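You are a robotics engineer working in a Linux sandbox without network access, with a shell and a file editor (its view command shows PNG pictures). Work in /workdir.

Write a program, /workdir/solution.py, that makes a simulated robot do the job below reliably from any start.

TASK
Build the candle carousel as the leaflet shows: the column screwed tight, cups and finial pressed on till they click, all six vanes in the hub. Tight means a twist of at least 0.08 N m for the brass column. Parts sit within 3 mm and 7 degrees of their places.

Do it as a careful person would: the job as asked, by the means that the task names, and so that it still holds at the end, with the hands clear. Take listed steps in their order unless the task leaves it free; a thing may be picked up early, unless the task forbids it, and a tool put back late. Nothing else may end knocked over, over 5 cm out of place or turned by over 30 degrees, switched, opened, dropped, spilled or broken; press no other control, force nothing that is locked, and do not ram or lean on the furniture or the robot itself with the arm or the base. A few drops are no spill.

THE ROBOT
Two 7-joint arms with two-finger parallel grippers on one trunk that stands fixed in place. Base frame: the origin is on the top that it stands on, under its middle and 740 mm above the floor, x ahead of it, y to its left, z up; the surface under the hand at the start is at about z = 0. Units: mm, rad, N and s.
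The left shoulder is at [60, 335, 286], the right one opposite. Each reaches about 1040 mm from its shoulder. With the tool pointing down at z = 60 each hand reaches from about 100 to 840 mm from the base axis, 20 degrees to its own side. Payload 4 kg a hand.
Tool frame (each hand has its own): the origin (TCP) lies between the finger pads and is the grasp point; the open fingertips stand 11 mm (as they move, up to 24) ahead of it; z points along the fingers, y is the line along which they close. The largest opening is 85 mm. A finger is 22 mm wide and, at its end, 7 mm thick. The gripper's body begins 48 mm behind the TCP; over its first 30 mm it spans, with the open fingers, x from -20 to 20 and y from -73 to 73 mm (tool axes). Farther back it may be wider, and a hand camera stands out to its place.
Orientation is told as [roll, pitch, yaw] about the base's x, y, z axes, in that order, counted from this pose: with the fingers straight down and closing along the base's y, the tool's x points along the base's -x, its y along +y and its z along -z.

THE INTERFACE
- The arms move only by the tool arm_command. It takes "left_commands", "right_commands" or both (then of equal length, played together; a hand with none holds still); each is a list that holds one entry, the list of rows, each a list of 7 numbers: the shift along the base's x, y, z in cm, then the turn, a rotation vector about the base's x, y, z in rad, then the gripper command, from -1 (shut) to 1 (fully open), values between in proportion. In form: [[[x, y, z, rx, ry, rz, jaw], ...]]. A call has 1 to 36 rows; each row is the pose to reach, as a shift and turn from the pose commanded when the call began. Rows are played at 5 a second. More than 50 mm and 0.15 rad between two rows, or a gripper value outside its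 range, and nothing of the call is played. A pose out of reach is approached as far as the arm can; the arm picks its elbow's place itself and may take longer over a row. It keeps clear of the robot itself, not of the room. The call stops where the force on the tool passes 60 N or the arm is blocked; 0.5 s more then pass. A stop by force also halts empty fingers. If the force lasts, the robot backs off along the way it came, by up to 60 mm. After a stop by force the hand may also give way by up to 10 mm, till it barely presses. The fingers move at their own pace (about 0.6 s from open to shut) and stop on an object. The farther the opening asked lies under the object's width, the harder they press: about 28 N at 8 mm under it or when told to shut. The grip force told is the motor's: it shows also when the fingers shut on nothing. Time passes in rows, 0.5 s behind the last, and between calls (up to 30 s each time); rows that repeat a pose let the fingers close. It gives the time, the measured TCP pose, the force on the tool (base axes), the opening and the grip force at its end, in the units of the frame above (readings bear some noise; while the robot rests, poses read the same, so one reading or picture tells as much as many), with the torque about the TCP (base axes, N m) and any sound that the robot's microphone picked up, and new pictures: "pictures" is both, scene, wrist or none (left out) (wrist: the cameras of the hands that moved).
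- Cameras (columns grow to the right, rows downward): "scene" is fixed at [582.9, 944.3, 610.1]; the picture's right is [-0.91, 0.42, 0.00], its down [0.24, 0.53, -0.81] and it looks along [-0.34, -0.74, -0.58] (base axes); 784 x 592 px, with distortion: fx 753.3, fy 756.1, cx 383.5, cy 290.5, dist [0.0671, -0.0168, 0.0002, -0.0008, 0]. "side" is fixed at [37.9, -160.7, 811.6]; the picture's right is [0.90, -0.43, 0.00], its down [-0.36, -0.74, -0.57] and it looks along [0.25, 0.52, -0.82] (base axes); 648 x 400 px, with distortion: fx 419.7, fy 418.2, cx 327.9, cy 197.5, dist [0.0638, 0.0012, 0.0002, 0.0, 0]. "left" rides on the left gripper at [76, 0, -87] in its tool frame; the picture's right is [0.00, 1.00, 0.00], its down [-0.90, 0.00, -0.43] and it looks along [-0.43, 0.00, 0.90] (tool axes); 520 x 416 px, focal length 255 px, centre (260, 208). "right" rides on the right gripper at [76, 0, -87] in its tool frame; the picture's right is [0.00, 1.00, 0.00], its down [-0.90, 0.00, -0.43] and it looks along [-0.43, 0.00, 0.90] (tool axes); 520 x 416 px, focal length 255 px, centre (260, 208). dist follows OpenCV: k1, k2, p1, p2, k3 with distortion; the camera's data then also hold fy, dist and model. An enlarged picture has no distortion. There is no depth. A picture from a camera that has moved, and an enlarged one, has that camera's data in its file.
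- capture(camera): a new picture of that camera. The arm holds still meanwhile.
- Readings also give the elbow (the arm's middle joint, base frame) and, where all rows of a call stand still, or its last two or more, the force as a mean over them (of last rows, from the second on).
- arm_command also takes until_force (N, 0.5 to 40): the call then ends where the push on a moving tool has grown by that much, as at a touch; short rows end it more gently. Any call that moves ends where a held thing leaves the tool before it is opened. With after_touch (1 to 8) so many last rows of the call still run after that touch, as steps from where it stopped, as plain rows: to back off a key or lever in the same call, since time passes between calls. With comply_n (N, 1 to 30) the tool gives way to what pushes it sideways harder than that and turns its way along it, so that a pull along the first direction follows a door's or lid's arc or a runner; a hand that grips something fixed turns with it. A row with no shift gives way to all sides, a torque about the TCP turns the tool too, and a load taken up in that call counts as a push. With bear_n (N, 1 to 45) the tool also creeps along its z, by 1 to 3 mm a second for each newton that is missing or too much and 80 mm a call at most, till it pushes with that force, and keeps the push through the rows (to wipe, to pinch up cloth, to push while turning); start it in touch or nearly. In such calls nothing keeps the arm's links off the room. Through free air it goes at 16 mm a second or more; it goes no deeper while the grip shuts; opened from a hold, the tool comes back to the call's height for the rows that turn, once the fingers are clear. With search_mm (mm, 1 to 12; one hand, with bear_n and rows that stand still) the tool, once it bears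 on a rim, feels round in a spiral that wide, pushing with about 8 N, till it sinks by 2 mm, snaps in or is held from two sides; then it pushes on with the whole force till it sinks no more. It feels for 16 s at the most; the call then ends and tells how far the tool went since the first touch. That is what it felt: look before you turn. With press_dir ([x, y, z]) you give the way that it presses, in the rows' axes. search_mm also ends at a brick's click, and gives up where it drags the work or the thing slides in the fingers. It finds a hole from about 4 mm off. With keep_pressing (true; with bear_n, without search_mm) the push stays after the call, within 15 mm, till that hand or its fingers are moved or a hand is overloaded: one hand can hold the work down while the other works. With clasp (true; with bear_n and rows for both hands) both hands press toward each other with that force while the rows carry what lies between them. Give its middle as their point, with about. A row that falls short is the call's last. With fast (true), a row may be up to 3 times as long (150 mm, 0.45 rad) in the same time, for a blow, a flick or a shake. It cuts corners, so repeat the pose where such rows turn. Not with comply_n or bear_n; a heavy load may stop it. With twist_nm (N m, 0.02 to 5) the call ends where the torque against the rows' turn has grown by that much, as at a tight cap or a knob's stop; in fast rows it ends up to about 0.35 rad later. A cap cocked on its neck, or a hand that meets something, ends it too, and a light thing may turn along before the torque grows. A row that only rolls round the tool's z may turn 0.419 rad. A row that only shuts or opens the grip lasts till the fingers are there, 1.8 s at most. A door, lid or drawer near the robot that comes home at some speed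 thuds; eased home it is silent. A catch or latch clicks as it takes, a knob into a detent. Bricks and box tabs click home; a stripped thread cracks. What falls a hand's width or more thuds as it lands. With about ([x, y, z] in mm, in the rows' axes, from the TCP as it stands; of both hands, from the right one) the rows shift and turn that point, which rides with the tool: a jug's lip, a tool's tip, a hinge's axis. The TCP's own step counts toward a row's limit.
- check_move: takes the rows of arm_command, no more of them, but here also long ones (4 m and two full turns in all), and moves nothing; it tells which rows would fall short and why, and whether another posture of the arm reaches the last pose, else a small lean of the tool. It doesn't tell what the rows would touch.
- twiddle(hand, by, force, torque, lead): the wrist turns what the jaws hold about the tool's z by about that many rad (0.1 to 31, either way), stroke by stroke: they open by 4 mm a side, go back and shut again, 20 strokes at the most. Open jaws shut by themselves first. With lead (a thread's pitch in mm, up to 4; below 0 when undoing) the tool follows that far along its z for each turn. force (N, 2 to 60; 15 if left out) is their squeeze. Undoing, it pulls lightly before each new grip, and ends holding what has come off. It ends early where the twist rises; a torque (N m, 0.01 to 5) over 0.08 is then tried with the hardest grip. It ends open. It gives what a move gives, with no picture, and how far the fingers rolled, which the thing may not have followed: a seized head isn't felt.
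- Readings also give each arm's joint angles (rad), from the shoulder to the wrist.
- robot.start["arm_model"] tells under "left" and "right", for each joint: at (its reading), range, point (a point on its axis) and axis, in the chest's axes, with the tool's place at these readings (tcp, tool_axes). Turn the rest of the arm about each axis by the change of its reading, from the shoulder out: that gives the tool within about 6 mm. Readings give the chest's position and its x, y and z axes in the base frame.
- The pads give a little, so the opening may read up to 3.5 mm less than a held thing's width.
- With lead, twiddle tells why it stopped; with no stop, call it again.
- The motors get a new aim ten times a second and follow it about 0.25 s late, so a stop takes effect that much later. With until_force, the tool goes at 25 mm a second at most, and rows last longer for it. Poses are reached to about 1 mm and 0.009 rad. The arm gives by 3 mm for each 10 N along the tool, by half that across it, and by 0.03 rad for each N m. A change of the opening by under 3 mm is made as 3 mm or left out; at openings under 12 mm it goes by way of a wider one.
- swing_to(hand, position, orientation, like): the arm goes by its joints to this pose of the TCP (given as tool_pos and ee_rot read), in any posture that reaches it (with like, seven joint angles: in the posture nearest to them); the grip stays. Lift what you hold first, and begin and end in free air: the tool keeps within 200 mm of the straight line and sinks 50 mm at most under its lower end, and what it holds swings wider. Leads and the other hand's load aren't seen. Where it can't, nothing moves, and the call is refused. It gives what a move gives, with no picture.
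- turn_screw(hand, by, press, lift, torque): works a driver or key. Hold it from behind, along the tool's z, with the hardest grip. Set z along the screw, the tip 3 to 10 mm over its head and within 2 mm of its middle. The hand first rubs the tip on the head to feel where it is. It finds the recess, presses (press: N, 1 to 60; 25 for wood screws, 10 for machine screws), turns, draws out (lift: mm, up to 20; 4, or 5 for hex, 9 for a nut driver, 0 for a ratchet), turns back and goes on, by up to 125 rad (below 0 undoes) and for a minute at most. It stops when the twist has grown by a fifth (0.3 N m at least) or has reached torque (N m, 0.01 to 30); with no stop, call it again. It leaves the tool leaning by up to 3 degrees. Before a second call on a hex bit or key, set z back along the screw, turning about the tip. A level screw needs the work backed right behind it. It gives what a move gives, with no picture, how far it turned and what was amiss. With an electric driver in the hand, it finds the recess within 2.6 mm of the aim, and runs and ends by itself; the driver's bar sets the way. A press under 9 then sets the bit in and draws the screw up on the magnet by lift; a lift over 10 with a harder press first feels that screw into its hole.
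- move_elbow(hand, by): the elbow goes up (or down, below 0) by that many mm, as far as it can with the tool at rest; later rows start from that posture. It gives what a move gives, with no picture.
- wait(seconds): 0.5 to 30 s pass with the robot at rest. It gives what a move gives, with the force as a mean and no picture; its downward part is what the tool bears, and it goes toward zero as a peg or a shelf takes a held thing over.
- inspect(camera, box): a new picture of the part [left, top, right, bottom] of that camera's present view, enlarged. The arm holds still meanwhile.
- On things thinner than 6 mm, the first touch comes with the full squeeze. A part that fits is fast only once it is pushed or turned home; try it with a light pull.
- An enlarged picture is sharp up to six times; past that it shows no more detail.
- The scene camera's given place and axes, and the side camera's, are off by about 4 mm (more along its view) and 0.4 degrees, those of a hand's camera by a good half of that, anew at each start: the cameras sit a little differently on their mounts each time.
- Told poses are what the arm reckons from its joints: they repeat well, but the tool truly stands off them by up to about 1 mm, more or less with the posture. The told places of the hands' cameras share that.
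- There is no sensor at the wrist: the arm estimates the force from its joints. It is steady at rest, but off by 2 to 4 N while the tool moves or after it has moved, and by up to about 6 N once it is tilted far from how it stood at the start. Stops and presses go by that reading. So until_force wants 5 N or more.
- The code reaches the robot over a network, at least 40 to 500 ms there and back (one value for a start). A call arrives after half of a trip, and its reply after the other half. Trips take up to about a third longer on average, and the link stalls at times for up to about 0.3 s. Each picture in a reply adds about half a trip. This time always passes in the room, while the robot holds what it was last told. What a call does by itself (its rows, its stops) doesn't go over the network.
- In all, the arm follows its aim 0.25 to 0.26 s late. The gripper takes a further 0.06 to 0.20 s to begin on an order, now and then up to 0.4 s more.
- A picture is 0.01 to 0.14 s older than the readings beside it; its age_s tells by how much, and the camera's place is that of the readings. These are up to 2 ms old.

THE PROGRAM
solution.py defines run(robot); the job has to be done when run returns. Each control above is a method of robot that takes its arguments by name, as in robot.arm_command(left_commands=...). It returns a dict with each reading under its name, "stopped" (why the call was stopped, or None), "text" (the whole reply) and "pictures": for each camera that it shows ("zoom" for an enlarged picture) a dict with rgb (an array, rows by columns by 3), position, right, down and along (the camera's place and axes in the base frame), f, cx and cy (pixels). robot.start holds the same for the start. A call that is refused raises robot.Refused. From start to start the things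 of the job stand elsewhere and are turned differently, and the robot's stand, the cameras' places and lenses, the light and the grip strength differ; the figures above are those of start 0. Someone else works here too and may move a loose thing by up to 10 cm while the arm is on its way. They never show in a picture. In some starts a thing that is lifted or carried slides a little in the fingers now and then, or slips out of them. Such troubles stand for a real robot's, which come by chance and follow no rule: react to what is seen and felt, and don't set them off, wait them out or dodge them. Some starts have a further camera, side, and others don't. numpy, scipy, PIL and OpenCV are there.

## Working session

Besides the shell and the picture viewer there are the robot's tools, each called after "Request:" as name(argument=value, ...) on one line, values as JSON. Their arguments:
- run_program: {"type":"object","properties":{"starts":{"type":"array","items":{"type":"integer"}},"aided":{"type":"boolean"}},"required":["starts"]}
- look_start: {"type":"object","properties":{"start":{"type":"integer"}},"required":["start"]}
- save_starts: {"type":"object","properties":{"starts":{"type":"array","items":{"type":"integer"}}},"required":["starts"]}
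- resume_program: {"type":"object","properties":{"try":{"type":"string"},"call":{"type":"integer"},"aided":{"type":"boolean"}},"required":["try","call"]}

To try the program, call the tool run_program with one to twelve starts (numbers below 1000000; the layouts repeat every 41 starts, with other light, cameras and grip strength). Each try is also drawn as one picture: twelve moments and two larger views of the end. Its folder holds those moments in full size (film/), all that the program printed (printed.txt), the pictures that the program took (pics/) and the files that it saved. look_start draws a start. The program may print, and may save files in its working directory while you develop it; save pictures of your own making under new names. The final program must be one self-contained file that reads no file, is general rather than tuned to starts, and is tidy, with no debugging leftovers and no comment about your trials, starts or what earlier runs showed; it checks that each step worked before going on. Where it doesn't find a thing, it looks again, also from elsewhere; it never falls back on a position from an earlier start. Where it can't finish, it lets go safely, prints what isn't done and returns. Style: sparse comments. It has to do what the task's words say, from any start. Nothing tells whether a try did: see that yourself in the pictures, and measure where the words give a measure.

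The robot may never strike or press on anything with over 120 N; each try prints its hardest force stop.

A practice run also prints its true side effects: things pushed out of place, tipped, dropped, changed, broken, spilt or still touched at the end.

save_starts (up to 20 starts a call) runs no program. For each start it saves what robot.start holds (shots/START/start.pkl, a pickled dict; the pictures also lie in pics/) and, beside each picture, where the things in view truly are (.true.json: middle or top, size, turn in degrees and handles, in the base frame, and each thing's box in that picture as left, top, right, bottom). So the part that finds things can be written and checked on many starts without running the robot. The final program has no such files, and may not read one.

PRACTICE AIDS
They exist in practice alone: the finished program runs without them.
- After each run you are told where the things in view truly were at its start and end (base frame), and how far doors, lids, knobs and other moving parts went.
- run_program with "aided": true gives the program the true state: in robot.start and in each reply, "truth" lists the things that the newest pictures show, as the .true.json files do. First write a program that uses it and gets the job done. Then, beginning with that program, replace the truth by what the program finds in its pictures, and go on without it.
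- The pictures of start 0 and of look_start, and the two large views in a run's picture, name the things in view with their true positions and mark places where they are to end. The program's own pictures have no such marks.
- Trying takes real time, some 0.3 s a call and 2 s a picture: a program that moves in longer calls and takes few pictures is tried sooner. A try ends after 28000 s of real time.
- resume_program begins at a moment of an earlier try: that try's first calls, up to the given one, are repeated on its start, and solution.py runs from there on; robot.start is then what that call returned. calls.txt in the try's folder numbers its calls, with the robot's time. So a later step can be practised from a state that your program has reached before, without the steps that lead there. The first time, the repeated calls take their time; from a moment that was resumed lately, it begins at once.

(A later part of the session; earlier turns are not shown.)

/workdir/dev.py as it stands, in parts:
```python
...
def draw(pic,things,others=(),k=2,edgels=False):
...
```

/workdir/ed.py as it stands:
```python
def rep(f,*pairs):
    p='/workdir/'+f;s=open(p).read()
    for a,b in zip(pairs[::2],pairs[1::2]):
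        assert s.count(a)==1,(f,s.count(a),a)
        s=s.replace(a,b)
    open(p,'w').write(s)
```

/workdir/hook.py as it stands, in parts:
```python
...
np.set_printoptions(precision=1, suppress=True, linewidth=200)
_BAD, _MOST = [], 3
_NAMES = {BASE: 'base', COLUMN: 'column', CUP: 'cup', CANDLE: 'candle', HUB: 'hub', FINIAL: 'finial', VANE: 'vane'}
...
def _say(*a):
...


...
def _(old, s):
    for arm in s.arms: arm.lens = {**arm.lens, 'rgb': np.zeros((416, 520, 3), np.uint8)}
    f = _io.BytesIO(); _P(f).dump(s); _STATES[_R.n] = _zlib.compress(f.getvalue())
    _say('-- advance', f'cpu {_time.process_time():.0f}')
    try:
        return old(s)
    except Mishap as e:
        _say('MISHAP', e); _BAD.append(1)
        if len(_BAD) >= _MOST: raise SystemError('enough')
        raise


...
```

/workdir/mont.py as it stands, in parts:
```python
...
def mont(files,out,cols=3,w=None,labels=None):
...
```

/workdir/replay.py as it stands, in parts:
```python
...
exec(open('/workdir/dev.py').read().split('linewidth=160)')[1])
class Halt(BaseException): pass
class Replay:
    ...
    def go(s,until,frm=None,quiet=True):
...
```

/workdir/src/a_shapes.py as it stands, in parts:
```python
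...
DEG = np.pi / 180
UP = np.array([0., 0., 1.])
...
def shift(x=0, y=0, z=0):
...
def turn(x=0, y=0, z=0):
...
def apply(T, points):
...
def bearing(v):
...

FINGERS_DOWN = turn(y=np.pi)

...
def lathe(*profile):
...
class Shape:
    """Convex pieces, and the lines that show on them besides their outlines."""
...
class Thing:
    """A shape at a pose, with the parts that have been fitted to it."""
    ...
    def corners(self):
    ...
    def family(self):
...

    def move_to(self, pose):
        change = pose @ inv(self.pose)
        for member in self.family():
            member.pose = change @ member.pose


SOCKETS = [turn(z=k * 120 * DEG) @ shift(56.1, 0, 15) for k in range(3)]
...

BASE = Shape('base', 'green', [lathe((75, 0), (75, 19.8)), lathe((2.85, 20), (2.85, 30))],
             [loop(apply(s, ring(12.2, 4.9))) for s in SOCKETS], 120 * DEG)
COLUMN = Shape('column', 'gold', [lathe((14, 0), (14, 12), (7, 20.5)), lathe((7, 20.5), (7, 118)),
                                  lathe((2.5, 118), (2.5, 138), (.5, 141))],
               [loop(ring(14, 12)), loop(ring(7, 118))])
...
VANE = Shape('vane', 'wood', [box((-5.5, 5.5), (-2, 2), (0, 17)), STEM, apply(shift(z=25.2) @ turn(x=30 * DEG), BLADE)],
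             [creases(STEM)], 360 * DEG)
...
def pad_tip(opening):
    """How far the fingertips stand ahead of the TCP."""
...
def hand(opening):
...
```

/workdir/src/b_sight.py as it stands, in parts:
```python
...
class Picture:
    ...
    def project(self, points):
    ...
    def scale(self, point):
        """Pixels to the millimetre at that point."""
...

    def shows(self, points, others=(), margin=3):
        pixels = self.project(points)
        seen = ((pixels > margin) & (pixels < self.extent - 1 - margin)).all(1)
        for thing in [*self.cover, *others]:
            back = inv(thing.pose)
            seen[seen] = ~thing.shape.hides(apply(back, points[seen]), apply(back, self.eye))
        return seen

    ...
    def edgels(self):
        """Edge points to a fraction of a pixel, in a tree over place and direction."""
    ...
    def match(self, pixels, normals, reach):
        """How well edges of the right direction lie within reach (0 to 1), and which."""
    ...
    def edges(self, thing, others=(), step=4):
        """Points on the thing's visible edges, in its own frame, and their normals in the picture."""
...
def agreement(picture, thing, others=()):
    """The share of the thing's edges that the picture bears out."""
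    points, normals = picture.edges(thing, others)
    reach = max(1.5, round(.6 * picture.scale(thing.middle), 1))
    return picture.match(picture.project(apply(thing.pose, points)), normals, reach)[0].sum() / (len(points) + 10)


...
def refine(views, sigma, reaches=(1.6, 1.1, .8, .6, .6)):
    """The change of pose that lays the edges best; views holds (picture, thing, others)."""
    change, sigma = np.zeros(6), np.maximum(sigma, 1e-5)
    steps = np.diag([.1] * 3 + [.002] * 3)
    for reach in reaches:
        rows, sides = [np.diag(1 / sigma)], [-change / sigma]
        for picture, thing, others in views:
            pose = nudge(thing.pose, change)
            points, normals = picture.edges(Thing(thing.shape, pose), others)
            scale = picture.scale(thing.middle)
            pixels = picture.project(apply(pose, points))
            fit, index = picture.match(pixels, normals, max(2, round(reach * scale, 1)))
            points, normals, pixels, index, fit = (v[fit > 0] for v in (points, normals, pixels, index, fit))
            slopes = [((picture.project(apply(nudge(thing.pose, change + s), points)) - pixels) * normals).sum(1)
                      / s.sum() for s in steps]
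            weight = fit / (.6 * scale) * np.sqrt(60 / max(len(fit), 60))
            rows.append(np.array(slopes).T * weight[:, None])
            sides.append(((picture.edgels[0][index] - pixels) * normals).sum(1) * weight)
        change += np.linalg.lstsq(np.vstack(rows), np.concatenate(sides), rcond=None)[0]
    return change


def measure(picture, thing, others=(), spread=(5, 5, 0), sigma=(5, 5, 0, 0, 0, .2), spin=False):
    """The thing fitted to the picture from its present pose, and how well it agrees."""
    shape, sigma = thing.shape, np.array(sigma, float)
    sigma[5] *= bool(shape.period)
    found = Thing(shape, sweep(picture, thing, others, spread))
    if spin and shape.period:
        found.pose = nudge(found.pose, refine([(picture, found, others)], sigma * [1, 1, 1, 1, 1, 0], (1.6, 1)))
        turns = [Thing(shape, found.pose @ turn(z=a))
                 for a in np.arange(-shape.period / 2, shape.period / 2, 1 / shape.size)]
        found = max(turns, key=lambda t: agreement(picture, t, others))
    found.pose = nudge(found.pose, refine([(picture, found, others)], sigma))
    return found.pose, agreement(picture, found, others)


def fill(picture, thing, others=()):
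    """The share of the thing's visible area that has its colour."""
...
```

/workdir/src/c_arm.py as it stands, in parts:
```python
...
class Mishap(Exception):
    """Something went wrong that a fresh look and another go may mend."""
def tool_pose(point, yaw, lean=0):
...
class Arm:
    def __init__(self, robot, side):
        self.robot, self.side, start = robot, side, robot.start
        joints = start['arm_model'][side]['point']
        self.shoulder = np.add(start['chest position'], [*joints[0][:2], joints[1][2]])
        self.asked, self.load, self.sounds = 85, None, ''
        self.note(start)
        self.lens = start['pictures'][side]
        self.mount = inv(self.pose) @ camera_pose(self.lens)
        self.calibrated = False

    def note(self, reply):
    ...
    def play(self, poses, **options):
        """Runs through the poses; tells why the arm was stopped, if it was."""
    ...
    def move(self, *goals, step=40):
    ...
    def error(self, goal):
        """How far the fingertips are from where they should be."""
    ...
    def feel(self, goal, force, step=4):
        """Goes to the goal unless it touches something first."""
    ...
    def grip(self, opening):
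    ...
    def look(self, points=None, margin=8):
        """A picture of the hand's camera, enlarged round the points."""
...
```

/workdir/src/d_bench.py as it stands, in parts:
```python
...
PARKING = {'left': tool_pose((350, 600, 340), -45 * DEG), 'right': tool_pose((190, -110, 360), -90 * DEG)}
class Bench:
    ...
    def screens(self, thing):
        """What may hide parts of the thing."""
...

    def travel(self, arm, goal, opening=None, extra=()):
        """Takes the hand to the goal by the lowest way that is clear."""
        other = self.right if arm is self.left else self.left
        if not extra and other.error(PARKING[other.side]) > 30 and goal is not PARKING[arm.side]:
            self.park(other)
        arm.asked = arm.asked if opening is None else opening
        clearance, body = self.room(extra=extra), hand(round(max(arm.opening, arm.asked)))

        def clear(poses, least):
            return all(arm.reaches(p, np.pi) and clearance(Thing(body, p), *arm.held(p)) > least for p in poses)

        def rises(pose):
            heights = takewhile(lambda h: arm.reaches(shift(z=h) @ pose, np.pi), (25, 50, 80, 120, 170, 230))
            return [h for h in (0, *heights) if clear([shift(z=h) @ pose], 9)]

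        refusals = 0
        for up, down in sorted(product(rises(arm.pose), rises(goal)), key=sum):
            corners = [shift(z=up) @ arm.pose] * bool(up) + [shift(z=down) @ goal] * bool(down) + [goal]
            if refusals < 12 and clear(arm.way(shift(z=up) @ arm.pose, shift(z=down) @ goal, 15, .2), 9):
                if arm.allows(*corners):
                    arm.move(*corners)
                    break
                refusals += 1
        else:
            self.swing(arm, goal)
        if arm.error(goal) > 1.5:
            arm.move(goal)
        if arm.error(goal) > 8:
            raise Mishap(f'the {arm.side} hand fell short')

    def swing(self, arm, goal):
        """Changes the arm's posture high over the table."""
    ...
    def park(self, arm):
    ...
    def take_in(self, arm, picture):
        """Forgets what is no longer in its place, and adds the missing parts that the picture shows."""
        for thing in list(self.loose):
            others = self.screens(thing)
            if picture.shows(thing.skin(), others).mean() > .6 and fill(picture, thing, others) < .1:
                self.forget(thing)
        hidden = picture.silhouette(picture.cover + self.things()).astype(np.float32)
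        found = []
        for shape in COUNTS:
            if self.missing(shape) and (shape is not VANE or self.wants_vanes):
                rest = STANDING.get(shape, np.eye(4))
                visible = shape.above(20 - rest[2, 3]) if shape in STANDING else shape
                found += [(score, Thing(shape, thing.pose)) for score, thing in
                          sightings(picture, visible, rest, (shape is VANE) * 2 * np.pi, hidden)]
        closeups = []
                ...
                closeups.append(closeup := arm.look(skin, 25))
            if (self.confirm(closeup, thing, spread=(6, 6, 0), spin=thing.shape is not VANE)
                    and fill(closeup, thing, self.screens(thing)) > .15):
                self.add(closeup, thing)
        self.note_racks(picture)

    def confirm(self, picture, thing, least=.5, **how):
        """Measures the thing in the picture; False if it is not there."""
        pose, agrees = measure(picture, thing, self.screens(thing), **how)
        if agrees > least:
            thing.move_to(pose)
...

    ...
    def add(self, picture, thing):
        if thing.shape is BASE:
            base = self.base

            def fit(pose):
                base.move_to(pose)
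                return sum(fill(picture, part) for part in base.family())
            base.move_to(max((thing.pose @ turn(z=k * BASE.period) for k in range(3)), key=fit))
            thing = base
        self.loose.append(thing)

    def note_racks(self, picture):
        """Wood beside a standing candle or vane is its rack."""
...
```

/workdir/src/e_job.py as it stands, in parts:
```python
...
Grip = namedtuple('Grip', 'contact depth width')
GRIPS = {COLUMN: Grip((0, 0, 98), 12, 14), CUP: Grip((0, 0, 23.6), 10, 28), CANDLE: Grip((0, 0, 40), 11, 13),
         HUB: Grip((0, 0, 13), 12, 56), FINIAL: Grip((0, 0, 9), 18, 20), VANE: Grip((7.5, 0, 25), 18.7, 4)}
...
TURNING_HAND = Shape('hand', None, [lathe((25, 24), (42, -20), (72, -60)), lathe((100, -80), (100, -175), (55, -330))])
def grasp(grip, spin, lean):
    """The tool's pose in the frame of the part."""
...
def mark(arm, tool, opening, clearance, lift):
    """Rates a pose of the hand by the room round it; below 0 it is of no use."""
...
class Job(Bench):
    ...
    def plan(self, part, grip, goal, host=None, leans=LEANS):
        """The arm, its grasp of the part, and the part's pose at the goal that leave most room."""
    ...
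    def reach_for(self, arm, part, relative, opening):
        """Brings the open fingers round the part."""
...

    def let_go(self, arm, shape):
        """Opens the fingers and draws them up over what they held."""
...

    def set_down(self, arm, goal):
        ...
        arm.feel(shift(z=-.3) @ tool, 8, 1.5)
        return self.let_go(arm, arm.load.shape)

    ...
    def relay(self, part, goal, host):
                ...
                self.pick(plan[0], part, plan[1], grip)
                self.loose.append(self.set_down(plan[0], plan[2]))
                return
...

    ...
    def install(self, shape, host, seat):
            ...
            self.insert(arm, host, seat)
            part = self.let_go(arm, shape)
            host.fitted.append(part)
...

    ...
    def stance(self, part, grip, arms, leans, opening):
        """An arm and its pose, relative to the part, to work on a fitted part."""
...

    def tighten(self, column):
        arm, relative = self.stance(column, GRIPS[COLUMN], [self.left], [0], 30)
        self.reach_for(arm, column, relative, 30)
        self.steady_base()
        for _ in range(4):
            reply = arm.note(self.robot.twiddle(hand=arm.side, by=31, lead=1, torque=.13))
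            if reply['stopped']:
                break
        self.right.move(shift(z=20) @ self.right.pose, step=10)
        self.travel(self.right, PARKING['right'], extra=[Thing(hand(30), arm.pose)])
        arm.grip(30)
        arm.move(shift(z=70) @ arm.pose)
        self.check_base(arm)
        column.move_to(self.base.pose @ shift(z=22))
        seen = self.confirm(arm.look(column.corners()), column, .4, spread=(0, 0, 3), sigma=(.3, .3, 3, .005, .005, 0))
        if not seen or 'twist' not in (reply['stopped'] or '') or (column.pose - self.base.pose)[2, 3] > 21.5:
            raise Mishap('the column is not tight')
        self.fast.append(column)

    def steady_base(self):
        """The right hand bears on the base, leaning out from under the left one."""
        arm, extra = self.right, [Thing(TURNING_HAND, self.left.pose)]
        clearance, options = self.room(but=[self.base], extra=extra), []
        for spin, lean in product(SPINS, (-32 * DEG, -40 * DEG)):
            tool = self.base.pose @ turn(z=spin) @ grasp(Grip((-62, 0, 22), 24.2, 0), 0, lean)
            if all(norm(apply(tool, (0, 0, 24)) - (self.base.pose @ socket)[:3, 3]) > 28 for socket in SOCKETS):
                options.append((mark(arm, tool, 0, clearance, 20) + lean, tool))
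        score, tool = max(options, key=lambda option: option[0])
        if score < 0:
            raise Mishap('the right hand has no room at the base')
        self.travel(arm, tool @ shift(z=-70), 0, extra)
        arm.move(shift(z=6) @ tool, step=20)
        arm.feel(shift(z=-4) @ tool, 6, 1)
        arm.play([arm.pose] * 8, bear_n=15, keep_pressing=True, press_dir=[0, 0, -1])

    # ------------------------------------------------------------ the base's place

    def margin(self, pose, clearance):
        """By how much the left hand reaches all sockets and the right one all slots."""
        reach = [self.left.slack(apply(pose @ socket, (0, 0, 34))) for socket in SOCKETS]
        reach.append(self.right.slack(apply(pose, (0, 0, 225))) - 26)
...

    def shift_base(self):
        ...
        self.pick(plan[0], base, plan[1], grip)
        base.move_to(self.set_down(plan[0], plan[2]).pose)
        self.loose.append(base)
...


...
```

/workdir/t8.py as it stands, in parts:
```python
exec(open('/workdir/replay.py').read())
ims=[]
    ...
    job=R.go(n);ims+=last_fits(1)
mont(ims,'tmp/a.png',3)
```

```bash
cd /workdir && sed -i 's/^class Halt/_MOST=1e9\nclass Halt/' replay.py && python t9.py
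```

```text
0 (array([451.3, 242.6,   0. ]), np.float64(134.8271644182358), array([-233.6, -167.8,    0. ]), array([  2. , 296.7, 300. ]))
1 (array([484.7, 212.8,   0. ]), np.float64(136.31373602966931), array([-238.5, -216. ,    0. ]), array([  2. , 354.8, 300. ]))
2 (array([551. , 251.8,   0. ]), np.float64(125.87509651762036), array([-230.7, -232.4,    0. ]), array([  2. , 336.4, 300. ]))
3 (array([543.6, 223.1,   0. ]), np.float64(132.4415275750734), array([-236. , -230.6,    0. ]), array([  2. , 341.6, 300. ]))
1 1.3 8838 {'base': '0.56/0.42 d0.01', 'hub': '0.72/0.68 d0.00', 'cup': '0.81/0.70 d0.00', 'finial': '0.79/0.72 d0.00', 'candle': '0.67/0.54 d0.03', 'column': '0.64/0.57 d0.01'}
2 1.3 7459 {'base': '0.58/0.36 d0.11', 'hub': '0.71/0.66 d0.01', 'cup': '0.81/0.70 d0.01', 'finial': '0.85/0.82 d0.04', 'candle': '0.69/0.57 d0.06', 'column': '0.64/0.56 d0.03'}
3 1.3 6467 {'base': '0.59/0.37 d0.14', 'hub': '0.70/0.64 d0.01', 'cup': '0.80/0.69 d0.02', 'finial': '0.86/0.83 d0.05', 'candle': '0.70/0.58 d0.08', 'column': '0.63/0.53 d0.04'}
3 2 7270 {'base': '0.58/0.35 d0.12', 'hub': '0.66/0.60 d0.01', 'cup': '0.80/0.68 d0.01', 'finial': '0.85/0.79 d0.05', 'candle': '0.66/0.50 d0.08', 'column': '0.61/0.54 d0.03'}
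4 2 6589 {'base': '0.58/0.37 d0.14', 'hub': '0.65/0.58 d0.02', 'cup': '0.79/0.67 d0.01', 'finial': '0.85/0.80 d0.07', 'candle': '0.65/0.48 d0.10', 'column': '0.61/0.51 d0.04'}
5 2.5 6402 {'base': '0.58/0.37 d0.14', 'hub': '0.61/0.56 d0.02', 'cup': '0.78/0.65 d0.01', 'finial': '0.83/0.75 d0.08', 'candle': '0.62/0.44 d0.14', 'column': '0.59/0.49 d0.04'}
```

```bash
cd /workdir && cat > t9.py <<'EOF'
exec(open('/workdir/replay.py').read())
data=[]
m0=measure
def measure(*a,**k):
    out=m0(*a,**k)
    if a[1].shape.colour: data.append((s,a[0],copy.copy(a[0].cover),Thing(a[1].shape,out[0]),[Thing(o.shape,o.pose) for o in (a[2] if len(a)>2 else ())],out[1]))
    return out
for s,n in ((0,304),(1,55),(2,55),(3,55)):
    R=Replay(f'016_start{s}');job=R.go(n,0)
ims=[]
for s,pic,cover,t,o,q in data:
    if q<.4 or t.shape is not BASE: continue
    p=copy.copy(pic);p.cover=cover
    P,n=p.edges(t,o);uv=p.project(apply(t.pose,P));sc=p.scale(t.middle)
    out=np.sign(((p.project(apply(t.pose,P*[1.01,1.01,1]))-uv)*n).sum(1))
    f,i=p.match(uv,n,round(2*sc,1));ok=(f>0)&(norm(P[:,:2],axis=1)>74)
    r=((p.edgels[0][i[ok]]-uv[ok])*n[ok]).sum(1)*out[ok]/sc;top=P[ok,2]>10
    pose,q2=m0(p,t,o,spread=(1,1,3),sigma=(5,5,5,0,0,.1))
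    print(s,'eye %.0f'%p.eye[2],'q %.2f'%q,'top',top.sum(),np.percentile(r[top],[10,30,50,70,90]) if top.any() else '','bot',(~top).sum(),np.percentile(r[~top],[10,50,90]) if (~top).any() else '','free',(pose-t.pose)[:3,3],'%.2f'%q2)
    if q<.45 and len(ims)<2: ims.append(draw(p,[t],o,2,True)[:600,300:1040])
mont(ims,'tmp/a.png',2)
EOF
python t9.py
```

```text
0 eye 433 q 0.61 top 141 [-0.9 -0.3 -0.2 -0.1  0.1] bot 118 [-0.4 -0.3  0.1] free [-0.3 -1.2 -1.5] 0.66
0 eye 257 q 0.66 top 245 [-0.4 -0.2 -0.2 -0.1  0.1] bot 21 [-0.3 -0.1  0. ] free [-0.1  0.1 -0.5] 0.70
0 eye 295 q 0.59 top 265 [-0.5 -0.4 -0.2 -0.2 -0. ] bot 26 [-0.4 -0.2 -0.1] free [ 0.1  0.1 -0.9] 0.69
0 eye 252 q 0.68 top 241 [-0.3 -0.2 -0.2 -0.1 -0. ] bot 23 [-0.6 -0.2  0.1] free [-0.1  0.1 -0.6] 0.73
0 eye 241 q 0.53 top 264 [-0.6 -0.4 -0.3 -0.1  0. ] bot 0  free [-0.2  0.1 -1. ] 0.67
0 eye 177 q 0.64 top 97 [-0.8 -0.3 -0.2 -0.1  0.2] bot 128 [-0.2 -0.   0.3] free [ 0.  -0.2 -0.4] 0.65
0 eye 177 q 0.54 top 102 [-0.7 -0.5 -0.4 -0.2  0.2] bot 129 [-0.2 -0.1  0.3] free [ 0.2  0.4 -1. ] 0.63
0 eye 176 q 0.59 top 97 [-0.8 -0.4 -0.2 -0.1  0.1] bot 127 [-0.2 -0.   0.6] free [-0.2  0.1 -0.6] 0.63
0 eye 217 q 0.42 top 230 [-1.3 -0.8 -0.5 -0.1 -0. ] bot 0  free [-0.2  0.5 -1.4] 0.74
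0 eye 217 q 0.41 top 207 [-0.6 -0.4 -0.3 -0.2 -0.1] bot 0  free [-0.  -0.1 -0.8] 0.49
0 eye 434 q 0.44 top 107 [-1.1 -0.9 -0.3  0.1  0.3] bot 113 [-0.3 -0.1  0.2] free [ 0.1 -1.2 -2.2] 0.45
0 eye 434 q 0.45 top 106 [-1.  -0.8 -0.3 -0.1  0.4] bot 118 [-0.3 -0.1  0.3] free [-0.2 -1.  -1.5] 0.47
0 eye 422 q 0.44 top 64 [-1.4 -1.3 -1.1 -1.  -0.2] bot 111 [-0.3 -0.1  0.1] free [-0.6 -1.6 -3.4] 0.52
0 eye 421 q 0.52 top 119 [-0.5 -0.4 -0.4 -0.3  0.1] bot 113 [-0.3 -0.2  0.3] free [-0.4 -0.8 -1.3] 0.56
0 eye 217 q 0.53 top 225 [-0.9 -0.4 -0.2 -0.1  0.1] bot 0  free [-0.3  0.2 -1. ] 0.74
0 eye 218 q 0.65 top 253 [-0.5 -0.3 -0.2 -0.1  0. ] bot 0  free [ 0.  -0.  -0.5] 0.72
0 eye 216 q 0.59 top 238 [-0.6 -0.3 -0.2 -0.1  0. ] bot 0  free [ 0.   0.2 -0.7] 0.70
1 eye 428 q 0.54 top 140 [-1.  -0.4 -0.3 -0.1  0.3] bot 119 [-0.4 -0.3  0.2] free [-0.1 -1.1 -1.3] 0.58
1 eye 252 q 0.68 top 237 [-0.3 -0.1 -0.1  0.   0.1] bot 27 [-0.4  0.   0.4] free [-0.   0.  -0.1] 0.68
2 eye 427 q 0.58 top 143 [-0.8 -0.4 -0.3 -0.2  0.2] bot 117 [-0.4 -0.3  0.3] free [-0.5 -1.5 -2. ] 0.66
2 eye 251 q 0.54 top 255 [-0.1  0.2  0.2  0.3  0.6] bot 11 [-0.4 -0.3  0.7] free [ 0.5 -0.2  1. ] 0.67
3 eye 429 q 0.50 top 141 [-1.2 -0.6 -0.3 -0.2  0. ] bot 114 [-0.7 -0.5  0. ] free [-0.5 -2.2 -3. ] 0.63
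3 eye 251 q 0.66 top 265 [-0.4 -0.2 -0.1 -0.   0.1] bot 0  free [-0.1  0.  -0.4] 0.70
```

View /workdir/tmp/a.png

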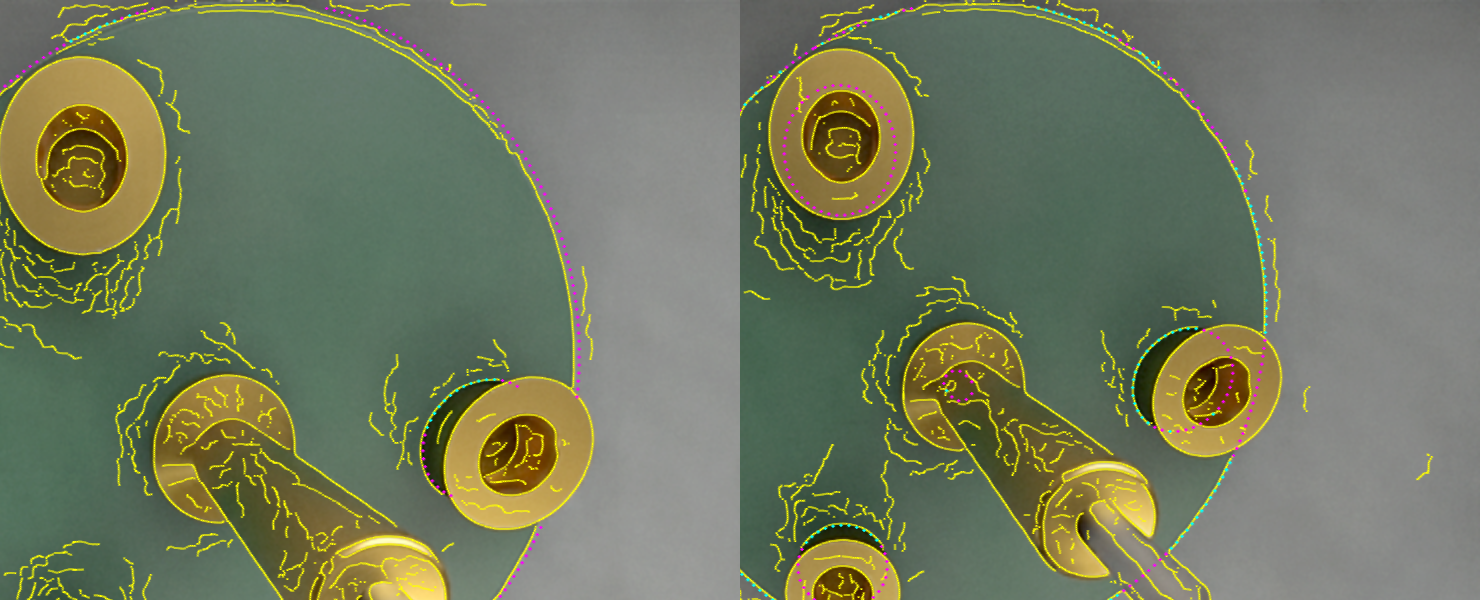

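```bash
cd /workdir && python - <<'EOF'
from ed import rep
rep('src/a_shapes.py',"lathe((75, 0), (75, 19.8))","lathe((74.9, 0), (74.9, 19), (74.5, 19.9))",
"""    def move_to(self, pose):""","""    def whole(self):
        \"\"\"The thing and its fitted parts as one shape.\"\"\"
        parts = [(inv(self.pose) @ member.pose, member.shape) for member in self.family()]
        return Thing(Shape(self.shape.name, self.shape.colour, [apply(T, p) for T, s in parts for p in s.pieces],
                           [apply(T, s.lines) for T, s in parts], self.shape.period), self.pose)

    def move_to(self, pose):""",
"""FINGERS_DOWN =""","""def on_table(T):
    return shift(*T[:2, 3]) @ turn(z=bearing(T[:3, 0]))


FINGERS_DOWN =""")
rep('src/b_sight.py',"""    def shows(self""","""    def reach(self, thing, mm):
        \"\"\"How many pixels an edge may be off; more on a large thing.\"\"\"
        return max(1.5, round(mm * max(1, thing.shape.size / 55) * self.scale(thing.middle), 1))

    def shows(self""",
"""    reach = max(1.5, round(.6 * picture.scale(thing.middle), 1))
    return picture.match(picture.project(apply(thing.pose, points)), normals, reach)[0].sum() / (len(points) + 10)""",
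"""    fit, _ = picture.match(picture.project(apply(thing.pose, points)), normals, picture.reach(thing, .6))
    return fit.sum() / (len(points) + 10)""",
"max(2, round(reach * scale, 1))","max(2, picture.reach(thing, reach))",
"shape.period / 2, 1 / shape.size)]","shape.period / 2, 2 * DEG)]")
rep('src/d_bench.py',"""        pose, agrees = measure(picture, thing, self.screens(thing), **how)
""","""        model, others = thing, self.screens(thing)
        if thing is self.base:
            model, others = thing.whole(), [t for t in others if t not in thing.family()]
        pose, agrees = measure(picture, model, others, **how)
""",
"""            if (self.confirm(closeup, thing, spread=(6, 6, 0), spin=thing.shape is not VANE)
                    and fill(closeup, thing, self.screens(thing)) > .15):
                self.add(closeup, thing)
""","""            self.add(closeup, thing)
""",
"""        if thing.shape is BASE:
            base = self.base

            def fit(pose):
                base.move_to(pose)
                return sum(fill(picture, part) for part in base.family())
            base.move_to(max((thing.pose @ turn(z=k * BASE.period) for k in range(3)), key=fit))
            thing = base
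        self.loose.append(thing)
""","""        if thing.shape is BASE:
            self.base.move_to(shift(*thing.pose[:2, 3]) @ turn(z=bearing(self.base.pose[:3, 0])))
            thing = self.base
        if not self.confirm(picture, thing, .45, spread=(7, 7, 0), spin=thing.shape is not VANE):
            return
        if thing is self.base:
            turns = [Thing(thing.whole().shape, thing.pose @ turn(z=k * BASE.period)) for k in range(3)]
            thing.move_to(max(turns, key=lambda t: agreement(picture, t)).pose)
        if fill(picture, thing, self.screens(thing)) > .15:
            self.loose.append(thing)
""",
"""    def travel(self, arm, goal, opening=None, extra=()):""","""    def travel(self, arm, goal, opening=None):""",
"""        if not extra and other.error(PARKING[other.side]) > 30 and goal is not PARKING[arm.side]:
            self.park(other)
        arm.asked = arm.asked if opening is None else opening
        clearance, body = self.room(extra=extra), hand(round(max(arm.opening, arm.asked)))
""","""        if other.error(PARKING[other.side]) > 30 and not other.bearing and goal is not PARKING[arm.side]:
            self.park(other)
        arm.asked = arm.asked if opening is None else opening
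        clearance = self.room(extra=[Thing(hand(round(other.opening)), other.pose)])
        body = hand(round(max(arm.opening, arm.asked)))
""",
"""        else:
            self.swing(arm, goal)
""","""        else:
            if other.bearing:
                raise Mishap(f'no clear way for the {arm.side} hand')
            self.swing(arm, goal)
""")
rep('src/c_arm.py',"self.calibrated = False","self.calibrated = self.bearing = False")
s=open('src/e_job.py').read()
a=s.index("    def tighten(self, column):");b=s.index("    # ------------------------------------------------------------ the base's place")
s=s[:a]+'''    def tighten(self, column):
        arm, relative = self.stance(column, GRIPS[COLUMN], [self.left], [0], 30)
        self.steady_base()
        try:
            self.reach_for(arm, column, relative, 30)
            for _ in range(4):
                reply = arm.note(self.robot.twiddle(hand=arm.side, by=31, lead=1, torque=.13))
                if reply['stopped']:
                    break
            arm.grip(30)
            arm.move(shift(z=70) @ arm.pose)
            column.move_to(self.base.pose @ shift(z=22))
            seen = self.confirm(arm.look(column.corners()), column, .4, spread=(2, 2, 3), sigma=(1, 1, 3, 0, 0, 0))
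        finally:
            self.park(arm)
            self.right.bearing = False
            self.right.move(shift(z=8) @ self.right.pose, self.right.pose @ shift(z=-70), step=20)
        if not seen or 'twist' not in (reply['stopped'] or '') or column.pose[2, 3] > 22:
            raise Mishap('the column is not tight')
        column.move_to(self.base.pose @ shift(z=20))
        self.fast.append(column)

    def steady_base(self):
        """The right hand bears on the base, leaning out from where the left one will turn."""
        arm, centre = self.right, self.base.pose[:3, 3]
        clearance = self.room(but=[self.base], extra=[Thing(TURNING_HAND, tool_pose(centre + 130 * UP, 0))])
        options = []
        for aside, lean, roll in product(range(-45, 46, 15), (32, 40), (-35, 0, 35)):
            tool = (shift(*centre) @ turn(z=bearing(centre - arm.shoulder) + aside * DEG)
                    @ grasp(Grip((-62, 0, 24), pad_tip(0), 0), 0, -lean * DEG) @ turn(z=roll * DEG))
            if all(norm(apply(tool, (0, 0, 24)) - (self.base.pose @ socket)[:3, 3]) > 28 for socket in SOCKETS):
                room = min(mark(arm, tool @ shift(z=-back), 0, clearance, 20) for back in (0, 70))
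                options.append((room - (abs(aside) + lean + abs(roll) / 2) / 50 * (room > 3), tool))
        score, tool = max(options, key=lambda option: option[0])
        if score < 0:
            raise Mishap('the right hand has no room at the base')
        self.travel(arm, tool @ shift(z=-70), 0)
        arm.move(shift(z=5) @ tool, step=20)
        arm.feel(shift(z=-4) @ tool, 6, 1)
        arm.play([arm.pose] * 8, bear_n=15, keep_pressing=True, press_dir=[0, 0, -1])
        arm.bearing = True

'''+s[b:]
open('src/e_job.py','w').write(s)
rep('src/e_job.py',"""        return self.let_go(arm, arm.load.shape)""","""        return on_table(self.let_go(arm).pose)""",
"def let_go(self, arm, shape):","def let_go(self, arm):","self.let_go(arm, shape)","self.let_go(arm)",
"self.loose.append(self.set_down(plan[0], plan[2]))","self.loose.append(Thing(part.shape, self.set_down(plan[0], plan[2])))",
"base.move_to(self.set_down(plan[0], plan[2]).pose)","base.move_to(self.set_down(plan[0], plan[2]))")
rep('hook.py',"_BAD, _MOST = [], 3","_BAD, _MOST = [], 5")
rep('hook.py',"""        _say('MISHAP', e); _BAD""","""        _say('MISHAP', e); _BAD""".replace('_BAD','_BAD'),"    except Mishap as e:","    except (Mishap, _R.Refused) as e:")
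EOF
sed -i 's/other\.bearing/other.pressing/; s/self\.bearing = False/self.pressing = False/; s/right\.bearing/right.pressing/; s/arm\.bearing/arm.pressing/' src/*.py; grep -n "\.bearing" src/*.py; python build.py dev
```

```text
1382 lines
```

Request:
run_program(starts=[0,1,2,3], aided=true)

```text
start 0: the program ran to its end; ended at 1159 s after 843 calls; force stops 0; side effects: none; picture: runs/017_start0/film.png
truly, at the start (base frame, mm): carousel base middle [274.0, 264.0, 15.0], turned -153.0 degrees; chime candle middle [587.0, 453.0, 36.0], turned -135.0 degrees; chime candle middle [555.0, 421.0, 36.0], turned -135.0 degrees; chime candle middle [523.0, 389.0, 36.0], turned -135.0 degrees; fan hub middle [255.0, 508.0, 18.0], turned -108.0 degrees; fan vane middle [90.0, 215.0, 24.0], turned -45.0 degrees; fan vane middle [51.0, 176.0, 24.0], turned -45.0 degrees; fan vane middle [12.0, 137.0, 24.0], turned -45.0 degrees; fan vane middle [206.0, 98.0, 24.0], turned -45.0 degrees; fan vane middle [167.0, 59.0, 24.0], turned -45.0 degrees; fan vane middle [128.0, 20.0, 24.0], turned -45.0 degrees; brass column middle [440.0, 301.0, 71.0], turned -125.0 degrees; brass cup middle [401.0, 434.0, 12.0], turned -112.0 degrees; brass cup middle [409.0, 347.0, 12.0], turned -136.0 degrees; brass cup middle [461.0, 448.0, 12.0], turned -152.0 degrees; flame finial middle [352.0, 463.0, 16.0], turned -121.0 degrees
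truly, at the end (base frame, mm): carousel base middle [321.0, 256.0, 15.0], turned -103.0 degrees; chime candle middle [375.0, 243.0, 54.0], turned -8.0 degrees; chime candle middle [282.0, 215.0, 54.0], turned -128.0 degrees; chime candle middle [304.0, 309.0, 54.0], turned 172.0 degrees; fan hub middle [321.0, 256.0, 157.0], turned -144.0 degrees; fan vane middle [90.0, 215.0, 24.0], turned -45.0 degrees; fan vane middle [270.0, 278.0, 161.0], turned 156.0 degrees; fan vane middle [12.0, 137.0, 24.0], turned -45.0 degrees; fan vane middle [372.0, 234.0, 162.0], turned -24.0 degrees; fan vane middle [276.0, 223.0, 161.0], turned -144.0 degrees; fan vane middle [365.0, 288.0, 162.0], turned 36.0 degrees; brass column middle [321.0, 256.0, 91.0], turned -88.0 degrees; brass cup middle [282.0, 215.0, 27.0], turned 94.0 degrees; brass cup middle [304.0, 309.0, 27.0], turned -49.0 degrees; brass cup middle [375.0, 243.0, 27.0], turned -166.0 degrees; flame finial middle [320.0, 256.0, 182.0], turned -154.0 degrees
the vane did not go in; looking again
no loose vane is in sight; looking again
no clear way for the right hand; looking again
no clear way for the right hand; looking again
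enough

start 1: the program ran to its end; ended at 648 s after 438 calls; force stops 0; side effects: carousel vane is still touched; picture: runs/017_start1/film.png
truly, at the start (base frame, mm): carousel base middle [304.0, 220.0, 15.0], turned -144.0 degrees; chime candle middle [587.0, 453.0, 36.0], turned -135.0 degrees; chime candle middle [555.0, 421.0, 36.0], turned -135.0 degrees; chime candle middle [523.0, 389.0, 36.0], turned -135.0 degrees; fan hub middle [228.0, 469.0, 18.0], turned -106.0 degrees; fan vane middle [89.0, 215.0, 24.0], turned -45.0 degrees; fan vane middle [51.0, 176.0, 24.0], turned -45.0 degrees; fan vane middle [12.0, 137.0, 24.0], turned -45.0 degrees; fan vane middle [206.0, 98.0, 24.0], turned -45.0 degrees; fan vane middle [167.0, 59.0, 24.0], turned -45.0 degrees; fan vane middle [128.0, 20.0, 24.0], turned -45.0 degrees; brass column middle [454.0, 255.0, 71.0], turned -149.0 degrees; brass cup middle [454.0, 373.0, 12.0], turned -141.0 degrees; brass cup middle [371.0, 367.0, 12.0], turned -154.0 degrees; brass cup middle [488.0, 441.0, 12.0], turned -120.0 degrees; flame finial middle [275.0, 525.0, 16.0], turned -170.0 degrees
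truly, at the end (base frame, mm): carousel base middle [315.0, 216.0, 15.0], turned -114.0 degrees; chime candle middle [309.0, 271.0, 54.0], turned 161.0 degrees; chime candle middle [366.0, 194.0, 54.0], turned -20.0 degrees; chime candle middle [270.0, 183.0, 54.0], turned -139.0 degrees; fan hub middle [316.0, 216.0, 157.0], turned -144.0 degrees; fan vane middle [89.0, 215.0, 24.0], turned -45.0 degrees; fan vane middle [51.0, 176.0, 24.0], turned -45.0 degrees; fan vane middle [12.0, 137.0, 24.0], turned -45.0 degrees; fan vane middle [344.0, 155.0, 354.0], turned -25.0 degrees; fan vane middle [167.0, 59.0, 24.0], turned -45.0 degrees; fan vane middle [128.0, 20.0, 24.0], turned -45.0 degrees; brass column middle [315.0, 216.0, 91.0], turned -132.0 degrees; brass cup middle [367.0, 193.0, 27.0], turned -175.0 degrees; brass cup middle [270.0, 183.0, 27.0], turned 52.0 degrees; brass cup middle [309.0, 272.0, 27.0], turned -3.0 degrees; flame finial middle [316.0, 216.0, 182.0], turned 126.0 degrees
the hub is not where it was; looking again
no clear way for the right hand; looking again
no clear way for the right hand; looking again
no clear way for the right hand; looking again
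enough

start 2: the program ran to its end; ended at 1557 s after 1124 calls; force stops 0; side effects: none; picture: runs/017_start2/film.png
truly, at the start (base frame, mm): carousel base middle [253.0, 258.0, 15.0], turned -158.0 degrees; chime candle middle [587.0, 453.0, 36.0], turned -135.0 degrees; chime candle middle [555.0, 421.0, 36.0], turned -135.0 degrees; chime candle middle [523.0, 389.0, 36.0], turned -135.0 degrees; fan hub middle [247.0, 467.0, 18.0], turned -150.0 degrees; fan vane middle [90.0, 215.0, 24.0], turned -45.0 degrees; fan vane middle [51.0, 176.0, 24.0], turned -45.0 degrees; fan vane middle [12.0, 137.0, 24.0], turned -45.0 degrees; fan vane middle [206.0, 98.0, 24.0], turned -45.0 degrees; fan vane middle [167.0, 59.0, 24.0], turned -45.0 degrees; fan vane middle [128.0, 20.0, 24.0], turned -45.0 degrees; brass column middle [442.0, 295.0, 71.0], turned -111.0 degrees; brass cup middle [404.0, 361.0, 12.0], turned -102.0 degrees; brass cup middle [441.0, 514.0, 12.0], turned -130.0 degrees; brass cup middle [546.0, 496.0, 12.0], turned -144.0 degrees; flame finial middle [318.0, 587.0, 16.0], turned -168.0 degrees
truly, at the end (base frame, mm): carousel base middle [320.0, 248.0, 15.0], turned -107.0 degrees; chime candle middle [374.0, 231.0, 54.0], turned 48.0 degrees; chime candle middle [280.0, 210.0, 54.0], turned -132.0 degrees; chime candle middle [308.0, 302.0, 54.0], turned 168.0 degrees; fan hub middle [321.0, 248.0, 157.0], turned 158.0 degrees; fan vane middle [90.0, 215.0, 24.0], turned -45.0 degrees; fan vane middle [328.0, 193.0, 160.0], turned -82.0 degrees; fan vane middle [12.0, 137.0, 24.0], turned -45.0 degrees; fan vane middle [195.0, 192.0, 10.0], turned -47.0 degrees; fan vane middle [372.0, 227.0, 159.0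], turned -22.0 degrees; fan vane middle [313.0, 303.0, 163.0], turned 98.0 degrees; brass column middle [320.0, 248.0, 91.0], turned -77.0 degrees; brass cup middle [307.0, 302.0, 27.0], turned -18.0 degrees; brass cup middle [279.0, 210.0, 27.0], turned 72.0 degrees; brass cup middle [374.0, 232.0, 27.0], turned -122.0 degrees; flame finial middle [322.0, 247.0, 182.0], turned 130.0 degrees
the vane slipped out of the fingers; looking again
no loose vane is in sight; looking again
no loose vane is in sight; looking again
no loose vane is in sight; looking again
enough

start 3: the program ran to its end; ended at 756 s after 474 calls; force stops 0; side effects: none; picture: runs/017_start3/film.png
truly, at the start (base frame, mm): carousel base middle [305.0, 281.0, 15.0], turned -141.0 degrees; chime candle middle [587.0, 453.0, 36.0], turned -135.0 degrees; chime candle middle [555.0, 421.0, 36.0], turned -135.0 degrees; chime candle middle [523.0, 389.0, 36.0], turned -135.0 degrees; fan hub middle [263.0, 489.0, 18.0], turned -124.0 degrees; fan vane middle [89.0, 215.0, 24.0], turned -45.0 degrees; fan vane middle [51.0, 176.0, 24.0], turned -45.0 degrees; fan vane middle [12.0, 137.0, 24.0], turned -45.0 degrees; fan vane middle [206.0, 98.0, 24.0], turned -45.0 degrees; fan vane middle [167.0, 59.0, 24.0], turned -45.0 degrees; fan vane middle [128.0, 20.0, 24.0], turned -45.0 degrees; brass column middle [454.0, 371.0, 71.0], turned -118.0 degrees; brass cup middle [399.0, 390.0, 12.0], turned -126.0 degrees; brass cup middle [404.0, 457.0, 12.0], turned -139.0 degrees; brass cup middle [469.0, 556.0, 12.0], turned -154.0 degrees; flame finial middle [286.0, 583.0, 16.0], turned -105.0 degrees
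truly, at the end (base frame, mm): carousel base middle [328.0, 247.0, 15.0], turned -111.0 degrees; chime candle middle [284.0, 212.0, 54.0], turned -136.0 degrees; chime candle middle [318.0, 303.0, 54.0], turned 104.0 degrees; chime candle middle [380.0, 228.0, 54.0], turned 43.0 degrees; fan hub middle [328.0, 247.0, 157.0], turned 155.0 degrees; fan vane middle [89.0, 215.0, 24.0], turned -45.0 degrees; fan vane middle [51.0, 176.0, 24.0], turned -45.0 degrees; fan vane middle [12.0, 137.0, 24.0], turned -45.0 degrees; fan vane middle [333.0, 192.0, 159.0], turned -85.0 degrees; fan vane middle [167.0, 59.0, 24.0], turned -45.0 degrees; fan vane middle [128.0, 20.0, 24.0], turned -45.0 degrees; brass column middle [328.0, 247.0, 91.0], turned -108.0 degrees; brass cup middle [380.0, 228.0, 27.0], turned -157.0 degrees; brass cup middle [319.0, 303.0, 27.0], turned -46.0 degrees; brass cup middle [284.0, 212.0, 27.0], turned 45.0 degrees; flame finial middle [329.0, 246.0, 182.0], turned -172.0 degrees
the cup is not where it was; looking again
the finial did not go in; looking again
no clear way for the right hand; looking again
no clear way for the right hand; looking again
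enough
```

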